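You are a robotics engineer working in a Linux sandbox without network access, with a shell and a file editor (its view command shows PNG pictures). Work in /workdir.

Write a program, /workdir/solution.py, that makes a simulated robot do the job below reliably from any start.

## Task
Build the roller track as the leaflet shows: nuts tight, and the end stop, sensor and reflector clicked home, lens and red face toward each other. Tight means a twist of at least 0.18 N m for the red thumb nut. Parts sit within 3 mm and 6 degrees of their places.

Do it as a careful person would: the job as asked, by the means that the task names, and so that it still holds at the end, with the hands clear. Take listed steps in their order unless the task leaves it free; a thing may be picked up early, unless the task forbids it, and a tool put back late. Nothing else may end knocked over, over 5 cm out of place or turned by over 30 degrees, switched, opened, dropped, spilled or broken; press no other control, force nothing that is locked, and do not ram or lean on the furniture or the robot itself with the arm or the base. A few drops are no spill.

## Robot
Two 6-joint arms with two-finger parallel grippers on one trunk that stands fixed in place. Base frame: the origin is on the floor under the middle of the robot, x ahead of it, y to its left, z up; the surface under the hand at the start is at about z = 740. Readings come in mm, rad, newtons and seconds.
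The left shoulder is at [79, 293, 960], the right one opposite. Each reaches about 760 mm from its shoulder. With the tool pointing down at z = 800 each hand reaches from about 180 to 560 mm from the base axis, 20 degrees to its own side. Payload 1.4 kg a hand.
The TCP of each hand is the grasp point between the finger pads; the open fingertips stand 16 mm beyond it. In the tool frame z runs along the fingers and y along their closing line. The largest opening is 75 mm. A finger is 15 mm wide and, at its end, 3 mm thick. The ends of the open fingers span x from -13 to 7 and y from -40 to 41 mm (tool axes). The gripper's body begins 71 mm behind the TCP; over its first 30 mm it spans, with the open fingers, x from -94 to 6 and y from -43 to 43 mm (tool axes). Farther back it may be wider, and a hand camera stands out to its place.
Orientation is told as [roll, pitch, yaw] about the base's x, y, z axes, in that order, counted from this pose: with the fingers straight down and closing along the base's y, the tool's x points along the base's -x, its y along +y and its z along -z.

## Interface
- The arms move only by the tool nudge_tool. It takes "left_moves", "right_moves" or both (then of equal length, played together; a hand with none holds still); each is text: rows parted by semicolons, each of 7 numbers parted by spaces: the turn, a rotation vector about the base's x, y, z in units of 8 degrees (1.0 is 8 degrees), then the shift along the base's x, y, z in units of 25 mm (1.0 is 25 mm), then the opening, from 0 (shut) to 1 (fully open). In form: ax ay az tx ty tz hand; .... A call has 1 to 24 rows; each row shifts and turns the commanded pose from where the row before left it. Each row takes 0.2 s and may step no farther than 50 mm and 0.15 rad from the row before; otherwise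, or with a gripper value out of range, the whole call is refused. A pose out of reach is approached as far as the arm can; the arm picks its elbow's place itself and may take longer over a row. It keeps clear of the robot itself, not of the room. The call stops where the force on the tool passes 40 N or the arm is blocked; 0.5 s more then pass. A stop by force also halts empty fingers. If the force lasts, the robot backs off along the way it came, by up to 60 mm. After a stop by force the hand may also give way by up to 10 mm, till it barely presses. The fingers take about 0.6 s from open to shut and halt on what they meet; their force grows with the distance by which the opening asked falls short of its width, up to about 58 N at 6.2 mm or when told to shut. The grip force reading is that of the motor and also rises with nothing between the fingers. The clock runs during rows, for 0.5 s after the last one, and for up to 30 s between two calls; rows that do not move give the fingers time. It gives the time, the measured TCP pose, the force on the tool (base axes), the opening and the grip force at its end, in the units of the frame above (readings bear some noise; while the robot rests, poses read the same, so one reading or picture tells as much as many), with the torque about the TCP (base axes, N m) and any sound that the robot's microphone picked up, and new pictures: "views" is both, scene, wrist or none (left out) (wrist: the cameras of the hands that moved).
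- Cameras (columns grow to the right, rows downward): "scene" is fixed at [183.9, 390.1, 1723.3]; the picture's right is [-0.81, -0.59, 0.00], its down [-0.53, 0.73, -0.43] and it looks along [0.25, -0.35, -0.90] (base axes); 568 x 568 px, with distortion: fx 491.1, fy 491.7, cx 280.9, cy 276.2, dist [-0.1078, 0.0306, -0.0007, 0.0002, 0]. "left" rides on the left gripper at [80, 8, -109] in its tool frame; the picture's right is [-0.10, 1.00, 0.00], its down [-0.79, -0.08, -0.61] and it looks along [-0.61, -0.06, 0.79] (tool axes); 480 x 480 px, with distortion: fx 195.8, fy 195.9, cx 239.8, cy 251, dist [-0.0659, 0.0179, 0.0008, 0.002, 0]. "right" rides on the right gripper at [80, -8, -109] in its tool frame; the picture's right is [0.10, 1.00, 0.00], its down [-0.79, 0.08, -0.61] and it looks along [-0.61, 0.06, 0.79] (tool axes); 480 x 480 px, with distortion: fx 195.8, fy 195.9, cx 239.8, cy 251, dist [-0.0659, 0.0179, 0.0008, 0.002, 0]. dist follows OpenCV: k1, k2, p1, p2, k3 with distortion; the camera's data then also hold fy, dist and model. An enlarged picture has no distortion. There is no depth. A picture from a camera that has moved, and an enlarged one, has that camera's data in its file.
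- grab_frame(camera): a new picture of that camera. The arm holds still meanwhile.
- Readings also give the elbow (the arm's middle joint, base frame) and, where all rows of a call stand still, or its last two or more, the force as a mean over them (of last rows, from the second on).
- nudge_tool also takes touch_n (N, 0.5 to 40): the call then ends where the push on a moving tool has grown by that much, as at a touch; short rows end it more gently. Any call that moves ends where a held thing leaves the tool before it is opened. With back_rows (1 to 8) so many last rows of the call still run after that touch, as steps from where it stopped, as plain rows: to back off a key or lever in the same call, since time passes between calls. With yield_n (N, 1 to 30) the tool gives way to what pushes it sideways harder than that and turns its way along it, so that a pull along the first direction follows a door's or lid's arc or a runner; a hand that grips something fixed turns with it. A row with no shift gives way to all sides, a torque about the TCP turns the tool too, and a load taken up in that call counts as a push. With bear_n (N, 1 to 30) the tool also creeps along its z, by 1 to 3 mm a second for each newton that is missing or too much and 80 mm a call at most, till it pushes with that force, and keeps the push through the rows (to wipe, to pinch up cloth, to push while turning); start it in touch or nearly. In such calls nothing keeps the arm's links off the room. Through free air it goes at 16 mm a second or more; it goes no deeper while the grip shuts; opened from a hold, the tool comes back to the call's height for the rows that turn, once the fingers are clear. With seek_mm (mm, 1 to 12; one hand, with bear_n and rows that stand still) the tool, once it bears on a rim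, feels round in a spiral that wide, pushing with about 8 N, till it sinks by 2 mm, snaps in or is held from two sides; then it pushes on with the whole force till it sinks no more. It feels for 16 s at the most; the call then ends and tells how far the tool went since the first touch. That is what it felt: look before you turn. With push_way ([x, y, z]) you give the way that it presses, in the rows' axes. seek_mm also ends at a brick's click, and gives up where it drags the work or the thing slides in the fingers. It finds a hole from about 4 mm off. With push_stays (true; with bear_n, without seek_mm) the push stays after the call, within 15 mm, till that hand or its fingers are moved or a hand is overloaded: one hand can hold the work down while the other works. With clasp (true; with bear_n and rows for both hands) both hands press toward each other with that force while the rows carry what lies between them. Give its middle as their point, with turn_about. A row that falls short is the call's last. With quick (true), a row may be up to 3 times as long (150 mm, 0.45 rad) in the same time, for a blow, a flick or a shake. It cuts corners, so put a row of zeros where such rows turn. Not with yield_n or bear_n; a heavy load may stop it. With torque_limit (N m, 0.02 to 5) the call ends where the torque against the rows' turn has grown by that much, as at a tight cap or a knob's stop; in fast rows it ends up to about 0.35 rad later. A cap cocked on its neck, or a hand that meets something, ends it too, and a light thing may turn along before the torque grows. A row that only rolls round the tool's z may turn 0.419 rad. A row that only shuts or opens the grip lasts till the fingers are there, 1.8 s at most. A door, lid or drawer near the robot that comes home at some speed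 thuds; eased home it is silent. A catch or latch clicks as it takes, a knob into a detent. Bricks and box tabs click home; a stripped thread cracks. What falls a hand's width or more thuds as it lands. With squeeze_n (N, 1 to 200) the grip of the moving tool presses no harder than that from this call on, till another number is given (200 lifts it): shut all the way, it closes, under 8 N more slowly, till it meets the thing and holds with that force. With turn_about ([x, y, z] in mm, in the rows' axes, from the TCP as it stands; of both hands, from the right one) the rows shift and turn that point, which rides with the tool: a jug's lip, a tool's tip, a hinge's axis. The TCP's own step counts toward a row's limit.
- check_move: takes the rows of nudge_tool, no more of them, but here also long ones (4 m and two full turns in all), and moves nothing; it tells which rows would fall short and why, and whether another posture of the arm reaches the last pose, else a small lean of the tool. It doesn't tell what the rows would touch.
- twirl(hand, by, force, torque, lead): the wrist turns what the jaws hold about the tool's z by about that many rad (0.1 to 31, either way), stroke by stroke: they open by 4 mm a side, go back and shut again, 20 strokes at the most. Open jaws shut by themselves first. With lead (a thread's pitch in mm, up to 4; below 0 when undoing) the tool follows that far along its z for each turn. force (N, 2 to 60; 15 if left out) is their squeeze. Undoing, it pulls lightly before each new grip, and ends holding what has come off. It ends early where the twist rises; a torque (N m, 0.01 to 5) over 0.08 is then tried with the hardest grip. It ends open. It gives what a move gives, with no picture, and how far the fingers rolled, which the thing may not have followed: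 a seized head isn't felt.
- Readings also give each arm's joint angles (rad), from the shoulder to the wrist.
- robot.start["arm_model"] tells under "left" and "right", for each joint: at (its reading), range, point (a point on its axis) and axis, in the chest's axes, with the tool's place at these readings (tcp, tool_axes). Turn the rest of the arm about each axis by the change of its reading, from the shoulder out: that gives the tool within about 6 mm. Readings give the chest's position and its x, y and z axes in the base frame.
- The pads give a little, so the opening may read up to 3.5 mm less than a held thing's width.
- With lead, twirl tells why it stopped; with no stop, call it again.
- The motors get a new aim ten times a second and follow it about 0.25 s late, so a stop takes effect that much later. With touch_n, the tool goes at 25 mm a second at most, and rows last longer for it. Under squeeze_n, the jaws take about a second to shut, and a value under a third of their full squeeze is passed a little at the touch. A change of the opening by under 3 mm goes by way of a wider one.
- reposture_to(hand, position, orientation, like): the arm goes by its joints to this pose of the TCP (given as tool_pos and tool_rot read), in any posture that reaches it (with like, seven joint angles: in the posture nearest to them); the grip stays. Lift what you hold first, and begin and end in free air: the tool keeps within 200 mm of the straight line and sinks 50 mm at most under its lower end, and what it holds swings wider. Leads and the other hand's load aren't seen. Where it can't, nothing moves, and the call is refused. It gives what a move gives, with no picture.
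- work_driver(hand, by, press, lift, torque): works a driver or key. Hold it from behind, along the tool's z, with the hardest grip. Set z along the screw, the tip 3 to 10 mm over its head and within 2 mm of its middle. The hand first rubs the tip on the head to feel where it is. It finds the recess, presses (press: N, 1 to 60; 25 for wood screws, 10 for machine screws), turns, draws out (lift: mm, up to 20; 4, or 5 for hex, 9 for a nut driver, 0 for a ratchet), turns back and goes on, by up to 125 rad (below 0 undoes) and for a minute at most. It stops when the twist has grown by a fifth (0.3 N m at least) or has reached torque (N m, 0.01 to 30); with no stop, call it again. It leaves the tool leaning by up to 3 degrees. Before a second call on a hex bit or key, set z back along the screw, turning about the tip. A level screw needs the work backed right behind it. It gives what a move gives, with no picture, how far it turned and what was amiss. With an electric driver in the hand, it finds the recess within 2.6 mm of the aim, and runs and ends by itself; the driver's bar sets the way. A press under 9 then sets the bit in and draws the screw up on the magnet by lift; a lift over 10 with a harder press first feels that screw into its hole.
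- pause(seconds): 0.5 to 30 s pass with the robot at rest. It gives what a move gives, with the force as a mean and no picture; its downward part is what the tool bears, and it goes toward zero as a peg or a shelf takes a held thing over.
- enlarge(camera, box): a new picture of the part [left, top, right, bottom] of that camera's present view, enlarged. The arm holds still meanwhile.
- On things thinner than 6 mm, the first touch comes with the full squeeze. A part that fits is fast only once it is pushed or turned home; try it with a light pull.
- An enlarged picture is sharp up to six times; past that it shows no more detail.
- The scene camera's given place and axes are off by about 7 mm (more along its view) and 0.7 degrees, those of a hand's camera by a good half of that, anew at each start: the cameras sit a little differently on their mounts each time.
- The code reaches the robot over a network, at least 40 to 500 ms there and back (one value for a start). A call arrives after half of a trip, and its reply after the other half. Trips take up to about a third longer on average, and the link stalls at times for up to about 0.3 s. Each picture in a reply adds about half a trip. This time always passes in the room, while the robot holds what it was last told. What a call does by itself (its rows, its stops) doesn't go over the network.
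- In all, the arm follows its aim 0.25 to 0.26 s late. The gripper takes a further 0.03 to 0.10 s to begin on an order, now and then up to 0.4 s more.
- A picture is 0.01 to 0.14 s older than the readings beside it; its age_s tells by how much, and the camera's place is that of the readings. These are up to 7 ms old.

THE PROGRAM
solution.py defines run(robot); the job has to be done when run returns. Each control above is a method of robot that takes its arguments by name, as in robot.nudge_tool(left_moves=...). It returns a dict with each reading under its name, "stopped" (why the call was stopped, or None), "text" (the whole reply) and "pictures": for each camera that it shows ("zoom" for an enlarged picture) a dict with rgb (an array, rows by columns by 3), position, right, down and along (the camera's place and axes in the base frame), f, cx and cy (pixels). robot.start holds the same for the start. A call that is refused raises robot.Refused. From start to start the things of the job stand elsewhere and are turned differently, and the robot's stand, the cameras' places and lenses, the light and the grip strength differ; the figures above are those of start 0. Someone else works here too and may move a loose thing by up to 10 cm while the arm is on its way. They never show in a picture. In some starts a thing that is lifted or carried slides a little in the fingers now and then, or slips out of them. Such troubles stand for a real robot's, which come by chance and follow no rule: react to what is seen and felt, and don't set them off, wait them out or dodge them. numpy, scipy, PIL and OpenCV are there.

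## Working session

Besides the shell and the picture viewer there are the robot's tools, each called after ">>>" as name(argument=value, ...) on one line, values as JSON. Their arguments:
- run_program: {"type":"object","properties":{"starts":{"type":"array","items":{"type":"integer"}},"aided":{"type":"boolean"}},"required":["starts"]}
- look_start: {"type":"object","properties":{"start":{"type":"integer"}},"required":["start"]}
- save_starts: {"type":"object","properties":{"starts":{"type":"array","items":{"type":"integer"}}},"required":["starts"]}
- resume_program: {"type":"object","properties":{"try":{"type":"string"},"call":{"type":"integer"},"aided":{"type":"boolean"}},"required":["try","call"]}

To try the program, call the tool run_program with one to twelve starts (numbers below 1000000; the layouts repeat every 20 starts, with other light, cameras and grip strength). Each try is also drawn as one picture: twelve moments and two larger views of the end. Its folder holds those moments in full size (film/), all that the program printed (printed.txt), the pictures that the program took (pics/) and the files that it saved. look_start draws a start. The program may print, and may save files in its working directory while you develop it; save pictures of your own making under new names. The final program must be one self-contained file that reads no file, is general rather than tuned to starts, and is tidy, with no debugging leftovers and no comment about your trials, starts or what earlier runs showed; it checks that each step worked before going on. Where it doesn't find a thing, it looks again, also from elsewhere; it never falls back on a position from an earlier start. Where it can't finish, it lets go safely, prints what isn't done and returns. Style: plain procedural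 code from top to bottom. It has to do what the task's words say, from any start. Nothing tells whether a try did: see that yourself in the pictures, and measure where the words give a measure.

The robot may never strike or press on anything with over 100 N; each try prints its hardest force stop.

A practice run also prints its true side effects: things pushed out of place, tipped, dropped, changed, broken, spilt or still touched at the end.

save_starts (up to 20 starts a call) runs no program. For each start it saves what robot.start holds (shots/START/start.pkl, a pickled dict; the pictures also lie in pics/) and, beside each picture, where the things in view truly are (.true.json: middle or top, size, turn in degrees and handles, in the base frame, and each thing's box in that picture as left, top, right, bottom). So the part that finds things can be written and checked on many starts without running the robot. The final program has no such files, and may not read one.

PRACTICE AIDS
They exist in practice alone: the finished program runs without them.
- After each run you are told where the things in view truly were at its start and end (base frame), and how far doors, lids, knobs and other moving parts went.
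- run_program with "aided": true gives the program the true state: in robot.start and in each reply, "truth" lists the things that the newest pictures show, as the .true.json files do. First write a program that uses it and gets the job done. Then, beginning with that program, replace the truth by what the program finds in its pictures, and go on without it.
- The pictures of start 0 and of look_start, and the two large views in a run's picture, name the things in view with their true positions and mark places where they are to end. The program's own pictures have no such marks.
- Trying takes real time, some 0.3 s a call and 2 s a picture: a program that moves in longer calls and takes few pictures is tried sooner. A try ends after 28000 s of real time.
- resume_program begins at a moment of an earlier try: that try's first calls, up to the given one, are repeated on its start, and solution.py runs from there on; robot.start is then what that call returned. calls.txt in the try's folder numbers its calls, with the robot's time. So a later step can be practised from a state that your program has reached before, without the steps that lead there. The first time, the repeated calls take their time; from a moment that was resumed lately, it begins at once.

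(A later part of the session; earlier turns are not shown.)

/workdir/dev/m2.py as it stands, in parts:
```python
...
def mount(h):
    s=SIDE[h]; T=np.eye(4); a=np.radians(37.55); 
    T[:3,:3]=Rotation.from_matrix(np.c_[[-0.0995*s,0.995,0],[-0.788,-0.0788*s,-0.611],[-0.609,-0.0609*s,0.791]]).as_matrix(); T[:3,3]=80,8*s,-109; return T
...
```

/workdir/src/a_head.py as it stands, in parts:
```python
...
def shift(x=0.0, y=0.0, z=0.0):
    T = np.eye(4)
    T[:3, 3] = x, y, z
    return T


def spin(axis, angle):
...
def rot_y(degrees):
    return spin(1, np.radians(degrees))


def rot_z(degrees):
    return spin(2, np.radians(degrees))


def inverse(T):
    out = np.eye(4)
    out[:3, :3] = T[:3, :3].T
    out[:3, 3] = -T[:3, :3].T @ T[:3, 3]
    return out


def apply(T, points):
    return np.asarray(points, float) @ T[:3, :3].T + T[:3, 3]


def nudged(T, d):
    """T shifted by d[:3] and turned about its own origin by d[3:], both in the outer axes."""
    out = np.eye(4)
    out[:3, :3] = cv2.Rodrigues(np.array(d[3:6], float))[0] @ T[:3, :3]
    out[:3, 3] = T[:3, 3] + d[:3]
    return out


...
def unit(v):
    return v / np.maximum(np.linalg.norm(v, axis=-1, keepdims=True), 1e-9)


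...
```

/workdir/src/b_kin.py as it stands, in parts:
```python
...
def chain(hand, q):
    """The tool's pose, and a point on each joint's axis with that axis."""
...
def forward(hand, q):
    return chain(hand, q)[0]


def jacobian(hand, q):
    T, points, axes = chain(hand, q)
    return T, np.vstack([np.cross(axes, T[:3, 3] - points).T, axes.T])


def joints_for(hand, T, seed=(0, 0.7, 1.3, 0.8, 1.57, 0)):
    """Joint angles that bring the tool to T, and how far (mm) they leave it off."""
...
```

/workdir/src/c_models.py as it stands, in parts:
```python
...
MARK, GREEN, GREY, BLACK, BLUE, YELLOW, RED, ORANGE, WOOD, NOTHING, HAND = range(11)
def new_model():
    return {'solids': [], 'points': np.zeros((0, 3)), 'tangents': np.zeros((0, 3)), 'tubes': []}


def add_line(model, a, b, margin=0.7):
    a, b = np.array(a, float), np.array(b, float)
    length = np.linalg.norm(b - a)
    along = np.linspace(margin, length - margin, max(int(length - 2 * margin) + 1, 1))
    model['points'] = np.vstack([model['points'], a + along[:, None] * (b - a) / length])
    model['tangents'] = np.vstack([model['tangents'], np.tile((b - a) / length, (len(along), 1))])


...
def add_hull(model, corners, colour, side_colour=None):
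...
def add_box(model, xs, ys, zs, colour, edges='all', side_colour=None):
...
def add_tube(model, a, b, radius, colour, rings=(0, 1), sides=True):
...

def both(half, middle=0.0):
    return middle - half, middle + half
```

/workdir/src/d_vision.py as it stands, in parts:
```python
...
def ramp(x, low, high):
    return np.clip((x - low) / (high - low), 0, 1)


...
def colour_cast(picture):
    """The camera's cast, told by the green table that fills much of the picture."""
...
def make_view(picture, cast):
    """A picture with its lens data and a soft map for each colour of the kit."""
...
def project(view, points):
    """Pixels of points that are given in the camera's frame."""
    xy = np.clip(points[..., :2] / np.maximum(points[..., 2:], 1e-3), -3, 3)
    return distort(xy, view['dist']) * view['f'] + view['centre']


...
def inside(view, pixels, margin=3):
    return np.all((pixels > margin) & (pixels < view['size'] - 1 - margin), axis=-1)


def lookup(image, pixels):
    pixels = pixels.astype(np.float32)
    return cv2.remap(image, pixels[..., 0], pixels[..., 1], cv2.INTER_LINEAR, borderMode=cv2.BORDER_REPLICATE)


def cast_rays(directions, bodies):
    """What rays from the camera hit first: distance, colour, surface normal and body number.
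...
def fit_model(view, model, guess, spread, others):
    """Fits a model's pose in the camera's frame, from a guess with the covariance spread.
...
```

View /workdir/tmp/a.png

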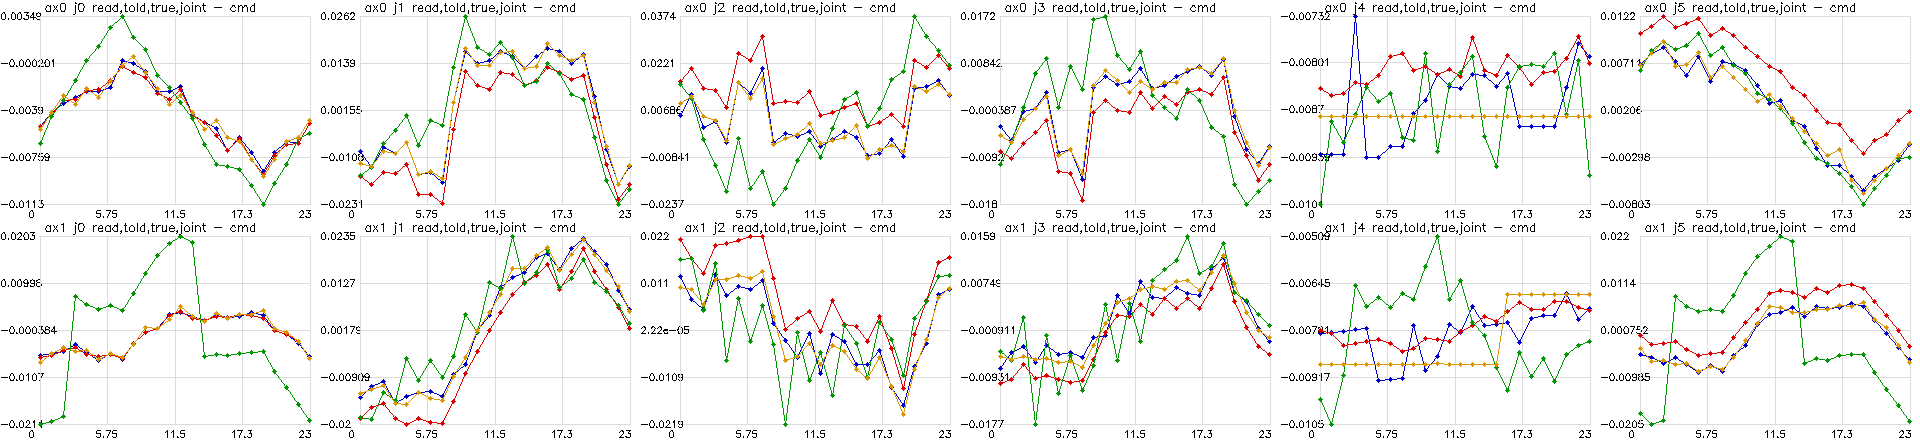

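```bash
cd /workdir; python3 - <<'E'
s=open('src/c_models.py').read()
s=s[:s.index("def both(half")]+'''def both(half, middle=0.0):
    return middle - half, middle + half


def add_hole(model, x, z, radius):
    add_tube(model, (x, 0, z - 1), (x, 0, z + 0.05), radius, MARK, rings=(1,), sides=False)


# In the plate's frame x runs toward the end stop and y away from the label; z starts at the table.
PLATE_TOP, STUD_TOP, SOCKET_TOP = 12.0, 70.0, 24.0
RAIL_HEIGHT, STRIP_HEIGHT, NUT_HEIGHT = 34.0, 12.0, 15.0
STUD_X, STUD_Y = 125.0, 62.0
NOTCHES = 32.0 * np.arange(-3, 4)
CRADLE_NOTCHES = 36.0 * np.arange(-3, 4)
SOCKET_X, SOCKET_Y, SLOT_X = 64.0, 94.0, 156.0


def plate_model():
    model = new_model()
    add_box(model, both(169.4), both(107.5), (0, PLATE_TOP), GREY, edges='top', side_colour=GREEN)
    add_box(model, (-110, 10), (-100.7, -82.5), (PLATE_TOP, PLATE_TOP + 0.1), MARK, edges='top')
    add_box(model, both(8.2, SLOT_X), both(29), (PLATE_TOP, SOCKET_TOP), BLACK)
    for side in (-1, 1):
        add_box(model, both(10.1, SOCKET_X), both(10.1, side * SOCKET_Y), (PLATE_TOP, SOCKET_TOP), BLACK)
        for x in both(STUD_X):
            add_tube(model, (x, side * STUD_Y, PLATE_TOP), (x, side * STUD_Y, STUD_TOP - 1), 2.8, GREY)
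    return model


def rail_model():
    model, top = new_model(), RAIL_HEIGHT
    add_box(model, both(140), both(8), (0, 25), BLUE, edges=None)
    ends = [[(-140, 0), (-140, top)]]
    for x in NOTCHES:
        ends += [[(x - 5, top), (x - 3.1, top - 2.3), (x - 3.1, 25)], [(x + 3.1, 25), (x + 3.1, top - 2.3), (x + 5, top)]]
    ends.append([(140, top), (140, 0)])
    for start, end in zip(ends[::2], ends[1::2]):
        add_hull(model, [(x, y, z) for x, z in start + end for y in both(8)], BLUE)
    profile = sum(ends, [])
    for (x, z), (next_x, next_z) in zip(profile, profile[1:] + profile[:1]):
        add_line(model, (x, -8, z), (x, 8, z))
        for y in both(8):
            add_line(model, (x, y, z), (next_x, y, next_z))
    for x in both(STUD_X):
        add_hole(model, x, top, 3.6)
    return model


def strip_model():
    model = new_model()
    add_box(model, both(140), both(8), (0, STRIP_HEIGHT), YELLOW)
    for x in both(STUD_X):
        add_hole(model, x, STRIP_HEIGHT, 3.7)
    return model


def roller_model(colour):
    model = new_model()
    add_tube(model, (-51.7, 0, 0), (51.7, 0, 0), 9, colour)
    for side in (-1, 1):
        add_tube(model, (side * 51.7, 0, 0), (side * 67, 0, 0), 2.5, GREY, rings=(1,))
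    return model


def nut_model():
    model = new_model()
    add_tube(model, (0, 0, 4), (0, 0, NUT_HEIGHT), 12.7, RED)
    add_hole(model, 0, NUT_HEIGHT, 3.2)
    return model


def stop_model():
    model = new_model()
    add_box(model, both(25), both(4), (0, 60), BLACK)
    return model


def sensor_model():
    """The lens looks along +x, and so points the black triangle on top."""
    model = new_model()
    add_box(model, both(5.5), both(5.5), (0, 51), BLACK)
    add_box(model, (-12, 10), both(9.6), (51, 77.5), YELLOW)
    add_tube(model, (10, 0, 64), (12, 0, 64), 4.5, MARK, rings=(1,), sides=False)
    add_hull(model, [(x, y, z) for x, y in ((6, 0), (-8, -5.5), (-8, 5.5)) for z in (77, 77.6)], BLACK)
    return model


def reflector_model():
    """The red face looks along +x."""
    model = new_model()
    add_box(model, both(5.5), both(5.5), (0, 51), BLACK)
    add_box(model, (-4.7, 5.3), both(11.4), (51, 80), BLACK)
    add_box(model, (5.3, 6), both(10.4), (52, 79.3), RED)
    return model


def cradle_model():
    model = new_model()
    add_box(model, both(128), both(62), (0, 4), WOOD, edges=None)
    cuts = np.r_[-128, np.add.outer(CRADLE_NOTCHES, both(3.6)).ravel(), 128]
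    for ys in ((-62, -56), (56, 62)):
        add_box(model, both(128), ys, (4, 17.5), WOOD, edges=None)
        for xs in zip(cuts[::2], cuts[1::2]):
            add_box(model, xs, ys, (17.5, 23.3), WOOD, edges='top')
    return model


def holder_model():
    model = new_model()
    add_box(model, both(95), both(35), (0, 6), WOOD, edges='top', side_colour=GREEN)
    for xs, ys in ((both(9, 65), both(30)), (both(11, -5), both(11)), (both(11, -70), both(11))):
        add_box(model, xs, ys, (6, 14.4), WOOD, edges='top')
    return model


def table_model():
    model = new_model()
    add_box(model, (200, 1300), both(1200), (-30, 0), GREEN, edges=None)
    return model


def finger_model(opening):
    """The true outline of both fingers, in the tool's frame."""
    model = new_model()
    cuts = ((16, 5.7, -5.3, 0, 2.73), (0, 6.4, -19, 0, 5.03), (-12.6, 7.1, -28.9, 0.5, 6.77), (-45, 7.1, -54.4, 1.5, 20.2))
    for side in (-1, 1):
        rings = [[(x, side * (opening / 2 + y), z) for x, y in ((front, inner), (front, outer), (back, inner), (back, inner + 2))]
                 for z, front, back, inner, outer in cuts]
        for low, high in zip(rings, rings[1:]):
            add_hull(model, low + high, BLACK)
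            for a, b in zip(low[:3], high):
                add_line(model, a, b, 0.27)
        for b in rings[0][1:3]:
            add_line(model, rings[0][0], b, 0.27)
    return model


def hand_model(opening):
    """A generous outline of the hand, which tells what it hides."""
    model = new_model()
    for side in (-1, 1):
        corners = ((8, -1.5, 18.5), (8, 5, 18.5), (-8, -1.5, 18.5), (-8, 5, 18.5), (9, -1.5, -71), (9, 27, -50),
                   (9, 27, -71), (-80, -1.5, -71), (-80, 12, -71))
        add_hull(model, [(x, side * (opening / 2 + y), z) for x, y, z in corners], HAND)
    add_box(model, (-96, 10), both(56), (-105, -60), HAND, edges=None)
    add_tube(model, (-44, 0, -105), (-44, 0, -200), 36, HAND, rings=(), sides=False)
    return model


'''
open('src/c_models.py','w').write(s)
s=open('src/d_vision.py').read()
open('src/d_vision.py','w').write(s.rstrip()+'\n\n\n')
E
cat > src/e_belief.py <<'E'
# ---------------------------------------------------------------- what the robot believes

# frames: for each name its parent, its pose there, its model and its six places in the covariance.
# A hand's pose follows from the joint readings, steady joint offsets and a passing wobble.
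frames, arms, session = {}, {}, {}
BACKLASH = np.array([23, 8, 5, 5, 7, 9]) * 1e-4
WOBBLE = 0.002
LYING = (8, 8, 0.1, 0.001, 0.001, 0.06)


def camera_mount(hand):
    return shift(80, 8 * SIDE[hand], -109) @ rot_z(5.71 * SIDE[hand]) @ rot_y(-37.7) @ rot_z(90)


def new_slot(sigmas):
    size = len(session['cov'])
    session['cov'] = np.pad(session['cov'], (0, 6))
    session['cov'][size:, size:] = np.diag(np.square(sigmas))
    return slice(size, size + 6)


def put(name, parent, pose, sigmas, model=None):
    """Enters a thing, or enters it anew, with errors of its own."""
    if name not in frames:
        frames[name] = {'slot': new_slot(sigmas), 'model': model}
    frames[name].update(parent=parent, pose=pose)
    slot = frames[name]['slot']
    session['cov'][slot] = session['cov'][:, slot] = 0
    doubt(name, sigmas)


def doubt(name, sigmas):
    slot = arms[name]['wobble slot'] if name in HANDS else frames[name]['slot']
    session['cov'][slot, slot] += np.diag(np.square(np.broadcast_to(sigmas, 6)))


def true_joints(hand):
    arm = arms[hand]
    return arm['read'] - arm['play'] + arm['offsets'] + arm['wobble']


def where(name):
    if name is None:
        return np.eye(4)
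    return forward(name, true_joints(name)) if name in HANDS else where(frames[name]['parent']) @ frames[name]['pose']


def relative(name, base):
    return inverse(where(base)) @ where(name)


def carried(slopes, start, end):
    """How a nudge of the pose start moves the pose end that rides on it."""
    return np.vstack([slopes[:3] + np.cross(slopes[3:].T, end[:3, 3] - start[:3, 3]).T, slopes[3:]])


def in_axes(T):
    return np.kron(np.eye(2), T[:3, :3])


def slopes_of(name):
    """How each error in the covariance nudges a frame."""
    slopes = np.zeros((6, len(session['cov'])))
    if name in HANDS:
        slopes[:, arms[name]['offsets slot']] = slopes[:, arms[name]['wobble slot']] = jacobian(name, true_joints(name))[1]
    elif name is not None:
        parent = frames[name]['parent']
        slopes = carried(slopes_of(parent), where(parent), where(name))
        slopes[:, frames[name]['slot']] += in_axes(where(parent))
    return slopes


def relative_slopes(name, base):
    return in_axes(where(base)).T @ (slopes_of(name) - carried(slopes_of(base), where(base), where(name)))


def sigmas_of(name, base='table'):
    slopes = relative_slopes(name, base)
    return np.sqrt(np.abs(np.diag(slopes @ session['cov'] @ slopes.T)))


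def absorb(slopes, information, pull):
    """The Kalman step for a measurement in information form."""
    cross = session['cov'] @ slopes.T
    gain = cross @ np.linalg.inv(np.eye(6) + information @ slopes @ cross)
    change = gain @ pull
    cov = session['cov'] - gain @ information @ cross.T
    session['cov'] = (cov + cov.T) / 2
    for frame in frames.values():
        frame['pose'] = nudged(frame['pose'], change[frame['slot']])
    for arm in arms.values():
        arm['offsets'] = arm['offsets'] + change[arm['offsets slot']]
        arm['wobble'] = arm['wobble'] + change[arm['wobble slot']]


def read_pose(reply, hand):
    T = shift(*reply[hand + '_tool_pos'])
    T[:3, :3] = Rotation.from_euler('xyz', reply[hand + '_tool_rot']).as_matrix()
    return T @ TOOL_DOWN


def read_joints(reply, hand):
    return joints_for(hand, read_pose(reply, hand), np.delete(reply[hand + '_joint angles'], 2))[0]


def take_readings(reply):
    for hand, arm in arms.items():
        step = read_joints(reply, hand) - arm['read']
        arm['read'] = arm['read'] + step
        arm['play'] = np.clip(arm['play'] + step, -BACKLASH, BACKLASH)
        arm['width'] = reply[hand + '_gripper_width']
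        arm['force'] = np.array(reply[hand + '_wrist_force'])
        keep, slot = np.exp(-np.abs(step).sum() / 0.8), arm['wobble slot']
        arm['wobble'] = keep * arm['wobble']
        session['cov'][slot] *= keep
        session['cov'][:, slot] *= keep
        doubt(hand, np.hypot(WOBBLE * np.sqrt(1 - keep ** 2), np.clip(np.abs(step), 0.0003, 0.001)))
    return reply


def begin(robot):
    frames.clear()
    session.update(robot=robot, cov=np.zeros((0, 0)), casts={})
    put('table', None, shift(0, 0, TABLE), (0, 0, 0.5, 0, 0, 0), table_model())
    for hand in HANDS:
        q = read_joints(robot.start, hand)
        arms[hand] = {'read': q, 'aim': q, 'opening': 75.0, 'way': np.zeros(6), 'lead': np.outer([-1, 1], STICTION),
                      'play': np.zeros(6), 'offsets': np.zeros(6), 'wobble': np.zeros(6),
                      'offsets slot': new_slot([0.015, 0.015, 0.015, 0.045, 0.045, 0.045]), 'wobble slot': new_slot([WOBBLE] * 6)}
        put(hand + ' camera', hand, camera_mount(hand), (3.5, 3.5, 3.5, 0.005, 0.005, 0.005))
    take_readings(robot.start)


# ---------------------------------------------------------------- looking

def things(kind=''):
    return [name for name, frame in frames.items() if frame['model'] and name != 'table' and name.startswith(kind)]


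def arm_bodies(hand, with_links):
    """Models and poses of the parts of an arm that can hide things."""
    bodies = [(hand_model(arms[hand]['width']), where(hand))]
    if with_links:
        links, points = new_model(), chain(hand, true_joints(hand))[1]
        for a, b in ((points[1], points[2]), (points[2], points[3]), (points[3], points[4]),
                     apply(where(hand), [(90, 0, -100), (-44, 0, -150)])):
            add_tube(links, a, b, 45, HAND, rings=(), sides=False)
        bodies.append((links, np.eye(4)))
    return bodies


def camera_pose(picture):
    T = shift(*picture['position'])
    T[:3, :3] = Rotation.from_matrix(np.c_[picture['right'], picture['down'], picture['along']]).as_matrix()
    return T


def snap(hand):
    """A new view of a hand's camera."""
    picture = session['robot'].grab_frame(camera=hand)['pictures'][hand]
    if hand not in session['casts']:
        session['casts'][hand] = colour_cast(picture)
    view = make_view(picture, session['casts'][hand])
    view.update(hand=hand, joints=arms[hand]['read'] - arms[hand]['play'],
                bodies=[body for other in HANDS for body in arm_bodies(other, other != hand)],
                seen_from=where(hand + ' camera'))
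    return view


def zoom(view, points, margin=12):
    """An enlarged view of these points of the room, or None if they are out of sight."""
    pixels = project(view, apply(inverse(where(view['hand'] + ' camera')), points))
    pixels = pixels[inside(view, pixels)]
    if not len(pixels):
        return None
    half = np.clip(np.ptp(pixels, axis=0).max() / 2 + margin, 40, 200)
    middle = np.clip((pixels.min(0) + pixels.max(0)) / 2, half, view['size'] - half)
    box = [int(round(v)) for v in (*(middle - half), *(middle + half))]
    picture = session['robot'].enlarge(camera=view['hand'], box=box)['pictures']['zoom']
    return {**view, **make_view(picture, session['casts'][view['hand']])}


def surroundings(view, name):
    to_camera = inverse(where(view['hand'] + ' camera'))
    bodies = [(frames[other]['model'], to_camera @ where(other)) for other in things() + ['table'] if other != name]
    return bodies + [(model, inverse(view['seen_from']) @ T) for model, T in view['bodies']]


def try_fit(view, name, model=None, others=None):
    """Fits a thing in a view, without believing the result yet."""
    camera = view['hand'] + ' camera'
    guess, slopes = relative(name, camera), relative_slopes(name, camera)
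    spread = slopes @ session['cov'] @ slopes.T
    pixel = np.linalg.norm(guess[:3, 3]) / view['f'][0]
    search = 2 * spread + np.diag(np.square([0.5 * pixel] * 3 + [0.002] * 3))
    pose, information, share, count = fit_model(view, model or frames[name]['model'], guess, search,
                                                surroundings(view, name) if others is None else others)
    move = gap(pose, guess)
    soften = np.linalg.inv(np.eye(6) + information @ np.diag(np.square([0.05 + 0.1 * pixel] * 3 + [0.0007] * 3)))
    return {'share': share, 'count': count, 'information': soften @ information,
            'pull': soften @ (information + np.linalg.inv(search)) @ move, 'surprise': move @ np.linalg.solve(search, move)}


def measure(view, name, least=0.6):
    """Fits a thing in a view and takes the result over.  None: not in sight; False: not where expected."""
    if view is None:
        return None
    fit = try_fit(view, name)
    note('fit', view, name, fit)
    if fit['count'] < 10:
        return None
    if fit['share'] < least:
        return False
    if fit['surprise'] > 20:
        doubt(view['hand'], WOBBLE * np.sqrt(fit['surprise'] / 10))
    absorb(relative_slopes(name, view['hand'] + ' camera'), fit['information'], fit['pull'])
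    return True


def measure_fingers(view):
    """Ties the camera to the fingers that it sees."""
    hand = view['hand']
    fit = try_fit(view, hand, finger_model(arms[hand]['width']), [])
    if fit['share'] > 0.7:
        absorb(relative_slopes(hand, hand + ' camera'), fit['information'], fit['pull'])


E
cat > src/f_motion.py <<'E'
# ---------------------------------------------------------------- moving

STICTION = np.array([5, 14, 10, 7, 8, 8]) * 1e-3
STIFFNESS = np.array([80, 80, 80, 15, 15, 15]) * 1e3
JOINT_STEP = np.array([0.09, 0.08, 0.09, 0.12, 0.12, 0.13])


def tool_pose(position, heading=0.0, pitch=0.0, roll=0.0):
    """Fingers down, then leaning forward by pitch, with forward turned to heading."""
    return shift(*position) @ rot_z(heading) @ rot_y(-pitch) @ rot_z(roll) @ TOOL_DOWN


def solve(hand, T, least_elbow=0.45):
    """Joint angles for a tool pose with room to the joints' ends, or None."""
    s = -SIDE[hand]
    wrist = apply(T, (-44, 0, -166.3)) - (60, 300 * SIDE[hand], 0)
    heading = np.arctan2(wrist[1], wrist[0])
    local = spin(2, -heading) @ T
    pitch = np.arctan2(local[0, 2], -local[2, 2])
    yaw = np.arcsin(np.clip(local[1, 2], -1, 1))
    lean = spin(1, np.pi - pitch) @ spin(0, -yaw)
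    roll = np.arctan2(*(inverse(lean) @ local)[1::-1, 0])
    out, up = np.hypot(*wrist[:2]) - 20 - 74 * np.sin(pitch), wrist[2] - 960 + 74 * np.cos(pitch)
    fore, bent = np.hypot(60, 245), np.arctan2(60, 245)
    cosine = (out ** 2 + up ** 2 - 264 ** 2 - fore ** 2) / (2 * 264 * fore)
    if abs(cosine) >= 1:
        return None
    elbow = np.arccos(cosine)
    shoulder = np.arctan2(out, up) - np.arctan2(fore * np.sin(elbow), 264 + fore * np.cos(elbow))
    q = np.array([s * heading, shoulder, elbow + bent, np.pi - pitch - shoulder - elbow - bent, np.pi / 2 - s * yaw, s * roll])
    return q if q[2] >= least_elbow and np.all(q > JOINT_LOW + 0.1) and np.all(q < JOINT_HIGH - 0.1) else None


def line(hand, goal, start=None):
    """Joint angles along a straight line of the tool."""
    start = where(hand) if start is None else start
    d = gap(goal, start)
    count = int(np.linalg.norm(d[:3]) / 8 + np.linalg.norm(d[3:]) / 0.05) + 1
    path = [true_joints(hand)]
    for k in range(1, count + 1):
        path.append(joints_for(hand, nudged(start, d * k / count), path[-1])[0])
    return path[1:]


def paced(hand, path, speed):
    """The path from the present joints on, cut into rows that the arm can follow; speed is in mm a row."""
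    corners = np.array([true_joints(hand), *path])
    fine = np.vstack([np.linspace(a, b, int(np.abs(b - a).max() / 0.03) + 1, endpoint=False)
                      for a, b in zip(corners, corners[1:])] + [corners[-1]])
    poses = [forward(hand, q) for q in fine]
    steps = np.array([gap(b, a) for a, b in zip(poses, poses[1:])])
    slow = np.where(fine[1:, 2] < 0.9, 0.6, 1)
    cost = np.max([np.linalg.norm(steps[:, :3], axis=1) / speed, np.linalg.norm(steps[:, 3:], axis=1) / 0.11,
                   np.abs(np.diff(fine, axis=0) / JOINT_STEP).max(1) / slow], axis=0)
    clock = np.r_[0, np.cumsum(cost + 1e-9)]
    count = int(clock[-1] + 0.999) + (clock[-1] > 0.5) + (clock[-1] > 3)
    shares = np.minimum(np.minimum(np.arange(1, count + 1) * 0.5, np.arange(count, 0, -1) * 0.4), 1)
    times = np.cumsum(shares) / shares.sum() * clock[-1]
    return np.stack([np.interp(times, clock, fine[:, j]) for j in range(6)], 1)


def aims_for(hand, rows):
    """The commands that take the true joints through these rows, against stiction and backlash."""
    arm, aims = arms[hand], []
    moved_to, aim = true_joints(hand), arm['aim']
    for q in rows:
        moving = np.abs(q - moved_to) > 0.0006
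        arm['way'] = np.where(moving, np.sign(q - moved_to), arm['way'])
        lead = np.where(arm['way'] > 0, arm['lead'][1], arm['lead'][0]) + arm['way'] * BACKLASH
        aim = np.where(moving, q - arm['offsets'] - arm['wobble'] + lead, aim)
        moved_to = np.where(moving, q, moved_to)
        aims.append(aim)
    return aims


def rows_for(hand, aims, opening):
    arm, rows = arms[hand], []
    for aim in aims:
        aim = np.clip(aim, JOINT_LOW + [0, 0, 0.12, 0, 0, 0], JOINT_HIGH)
        d = gap(forward(hand, aim), forward(hand, arm['aim']))
        parts = int(max(np.linalg.norm(d[:3]) / 49, np.linalg.norm(d[3:]) / 0.148)) + 1
        rows += [np.r_[np.degrees(d[3:]) / 8 / parts, d[:3] / 25 / parts, opening / 75]] * parts
        arm['aim'] = aim
    return rows


def play(rows, **options):
    """Sends rows for one hand or both.  Returns why the arm stopped, if it did."""
    count = max(len(r) for r in rows.values())
    rows = {hand: r + [np.r_[np.zeros(6), r[-1][6]]] * (count - len(r)) for hand, r in rows.items()}
    for first in range(0, count, 24):
        texts = {hand + '_moves': ';'.join(' '.join(f'{v:.5f}' for v in row) for row in r[first:first + 24])
                 for hand, r in rows.items()}
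        reply = take_readings(session['robot'].nudge_tool(**texts, **options))
        note('reply', reply)
        for hand in rows:
            arms[hand]['opening'] = 75 * rows[hand][min(first + 23, count - 1)][6]
        if reply['stopped']:
            for hand in rows:
                arms[hand]['aim'] = arms[hand]['read']
            return reply['stopped']
    return None


def follow(paths, speed=36, opening=None, free=True):
    """Takes hands along joint paths.  In free air each arrival also teaches the joints' lag."""
    rows, before = {}, {}
    for hand, path in paths.items():
        before[hand] = true_joints(hand)
        aims = aims_for(hand, paced(hand, path, speed))
        rows[hand] = rows_for(hand, aims + aims[-1:], arms[hand]['opening'] if opening is None else opening)
    stopped = play(rows)
    for hand, path in paths.items():
        if free and not stopped:
            arm, short = arms[hand], path[-1] - true_joints(hand)
            short = np.clip(short, -0.015, 0.015) * (np.abs(path[-1] - before[hand]) > 0.0006)
            arm['lead'] += short * np.where(np.outer([-1, 1], arm['way']) > 0, 0.9, 0.3)
            middle, half = arm['lead'].mean(0), np.clip(np.diff(arm['lead'], axis=0)[0] / 2, 0.3 * STICTION, 2.5 * STICTION)
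            arm['lead'] = middle + np.outer([-1, 1], half)
    return stopped


def slide(hand, goal, speed=15, **options):
    return follow({hand: line(hand, goal)}, speed, **options)


E
cat > src/g_survey.py <<'E'
# ---------------------------------------------------------------- finding things

MAP_X, MAP_Y, MAP_CELL = np.arange(240, 1000, 2.5), np.arange(-760, 760, 2.5), 2.5
SURVEY = ((372, 270, 1075, 0, 20, 0), (400, 190, 980, -40, 5, -25), (450, 170, 920, -5, 30, -50), (350, 180, 930, -25, 30, 25),
          (480, 290, 960, -25, 0, -70), (460, 380, 980, -10, 25, 30), (380, 430, 1020, 0, 5, -15))


def top_view(views, colours, height):
    """A map of how much of these colours the views agree to see at a height, and how many see each cell."""
    cells = np.stack([*np.meshgrid(MAP_X[::4], MAP_Y[::4], indexing='ij'), np.zeros((len(MAP_X) // 4, len(MAP_Y) // 4))], -1)
    cells += (1.5 * MAP_CELL, 1.5 * MAP_CELL, where('table')[2, 3] + height)
    total, weights = 0, 0
    for view in views:
        hand = view['hand']
        camera = forward(hand, view['joints'] + arms[hand]['offsets']) @ frames[hand + ' camera']['pose']
        seen = apply(inverse(camera), cells)
        pixels = project(view, seen)
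        bodies = [(model, inverse(view['seen_from']) @ T) for model, T in view['bodies']]
        hidden = cast_rays(unit(seen).reshape(-1, 3), bodies)[0].reshape(seen.shape[:2]) < np.linalg.norm(seen, axis=2)
        usable = inside(view, pixels, 6) & (seen[..., 2] > 0.4 * np.linalg.norm(seen, axis=2)) & ~hidden
        sharpness = ((camera[2, 3] - cells[..., 2]) / (seen ** 2).sum(2) * 300) ** 2
        weight = cv2.erode(usable.astype(np.uint8), np.ones((3, 3))) * np.minimum(sharpness, 1)
        weight, pixels = (cv2.resize(a.astype(np.float32), None, fx=4, fy=4) for a in (weight, pixels))
        total = total + weight * lookup(view['maps'][list(colours)].max(0), pixels)
        weights = weights + weight
    return total / (weights + 0.01), weights


def map_cells(T, length, width):
    """The cells of the map within a rectangle round the pose T."""
    x, y = MAP_X[:, None] - T[0, 3], MAP_Y[None] - T[1, 3]
    return (np.abs(x * T[0, 0] + y * T[1, 0]) < length / 2) & (np.abs(x * T[0, 1] + y * T[1, 1]) < width / 2)


def best_rectangle(image, length, width, rim, turns):
    """The score and pose of the rectangle that is fullest inside and emptiest round its rim."""
    best = 0.0, np.eye(4)
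    half = int(np.hypot(length / 2 + rim, width / 2 + rim) / MAP_CELL) + 1
    x, y = MAP_CELL * np.mgrid[-half:half + 1, -half:half + 1]
    for yaw in turns:
        c, s = rot_z(yaw)[:2, 0]
        outside = np.maximum(np.abs(x * c + y * s) - length / 2, np.abs(y * c - x * s) - width / 2)
        core, ring = ramp(outside, 1.5, -1.5), (outside > 2) & (outside < rim)
        score = cv2.filter2D(image, -1, (core / core.sum() - ring / ring.sum()).astype(np.float32), borderType=cv2.BORDER_CONSTANT)
        i, j = np.unravel_index(score.argmax(), score.shape)
        if score[i, j] > best[0]:
            best = score[i, j], shift(MAP_X[i], MAP_Y[j]) @ rot_z(yaw)
    return best


def rectangles(image, length, width, rim, least, most):
    """Poses of the best rectangles of a map, one after the other."""
    step = 180 / max(1, round(length / 5)) if length > 2 * width else 6
    turns = np.arange(0, 180, step) if length != width else [0]
    for _ in range(most):
        score, pose = best_rectangle(image, length, width, rim, turns)
        if score < least:
            return
        image = np.where(map_cells(pose, length + 12, width + 16), 0, image).astype(np.float32)
        yield pose


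def survey():
    views = []
    for x, y, z, heading, pitch, roll in SURVEY:
        goals = {hand: tool_pose((x, y * s, z), heading * s, pitch, roll * s) for hand, s in SIDE.items()}
        follow({hand: [solve(hand, goals[hand])] for hand in HANDS})
        for hand in HANDS:
            views.append(snap(hand))
            if len(views) <= 4:
                measure_fingers(views[-1])
            note('survey', views[-1])
    return views


E
cat > src/z_dev.py <<'E'
import pickle, time
LOG = []
def note(kind, *a):
    pass
E
cat > dev/s1.py <<'E'
def run(robot):
    begin(robot)
    import builtins
    rec=[]
    class R:
        start=robot.start
        def __getattr__(s,k):
            def f(**kw):
                r=getattr(robot,k)(**kw); rec.append((k,kw,{a:b for a,b in r.items() if a!='text'})); return r
            return f
    session['robot']=R()
    survey()
    pickle.dump((robot.start,rec),open('rec.pkl','wb'))
    print([r['stopped'] for k,kw,r in rec if r['stopped']], rec[-3][2]['time_s'])
E
cat > dev/t17.py <<'E'
from vl import *
from m2 import mount
rng=np.random.default_rng(0)
for h in HANDS:
    print(gap(camera_mount(h),mount(h)))
    for k in range(5):
        q=np.array([0,.7,1.3,.8,1.57,0])+rng.normal(size=6)*.3; s=solve(h,forward(h,q)); print(None if s is None else np.abs(s-q).max().round(6),end=' ')
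    for x,y,z,he,p,r in SURVEY: s=SIDE[h]; print(solve(h,tool_pose((x,y*s,z),he*s,p,r*s)))
E
cd dev; python3 t17.py
```

```text
[ 0.  0.  0.  0. -0. -0.]
0.0 0.0 0.0 0.0 0.0 [0.1  0.07 1.37 1.36 1.61 0.09]
[ 0.38  0.38  1.37  1.32  1.54 -0.75]
[ 0.45  0.26  1.84  0.55  1.75 -0.56]
[ 0.31 -0.13  2.2   0.56  1.51  0.33]
[ 0.13  0.6   1.13  1.42  1.57 -1.53]
[-0.28  0.32  1.47  0.95  1.38  0.1 ]
None
[ 0.  0.  0. -0. -0.  0.]
0.0 0.0 0.0 0.0 0.0 [0.1  0.07 1.37 1.36 1.61 0.09]
[ 0.38  0.38  1.37  1.32  1.54 -0.75]
[ 0.45  0.26  1.84  0.55  1.75 -0.56]
[ 0.31 -0.13  2.2   0.56  1.51  0.33]
[ 0.13  0.6   1.13  1.42  1.57 -1.53]
[-0.28  0.32  1.47  0.95  1.38  0.1 ]
None
```

```bash
cd /workdir && ls && wc -l src/*.py dev/*.py
```

```text
dev
pics
runs
shots
solution.py
src
start0
tmp
    85 src/a_head.py
    46 src/b_kin.py
   205 src/c_models.py
   254 src/d_vision.py
   227 src/e_belief.py
   126 src/f_motion.py
    75 src/g_survey.py
     4 src/z_dev.py
    46 dev/ba.py
    24 dev/cal3.py
    23 dev/e1.py
    38 dev/e2.py
    22 dev/e3.py
    19 dev/e4.py
    40 dev/e5.py
    29 dev/e6.py
    30 dev/e7.py
    25 dev/kin0.py
    33 dev/m1.py
    29 dev/m2.py
    10 dev/mont.py
    90 dev/parts.py
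    14 dev/plot.py
    14 dev/s1.py
    17 dev/t1.py
    25 dev/t10.py
     4 dev/t11.py
    18 dev/t12.py
    22 dev/t13.py
    17 dev/t14.py
    18 dev/t15.py
    18 dev/t16.py
     8 dev/t17.py
    20 dev/t2.py
     9 dev/t3.py
    19 dev/t4.py
    31 dev/t5.py
    23 dev/t6.py
     8 dev/t7.py
    12 dev/t8.py
     9 dev/t9.py
    26 dev/vl.py
    40 dev/x0.py
    31 dev/x1.py
    71 dev/xx.py
  1954 total
```

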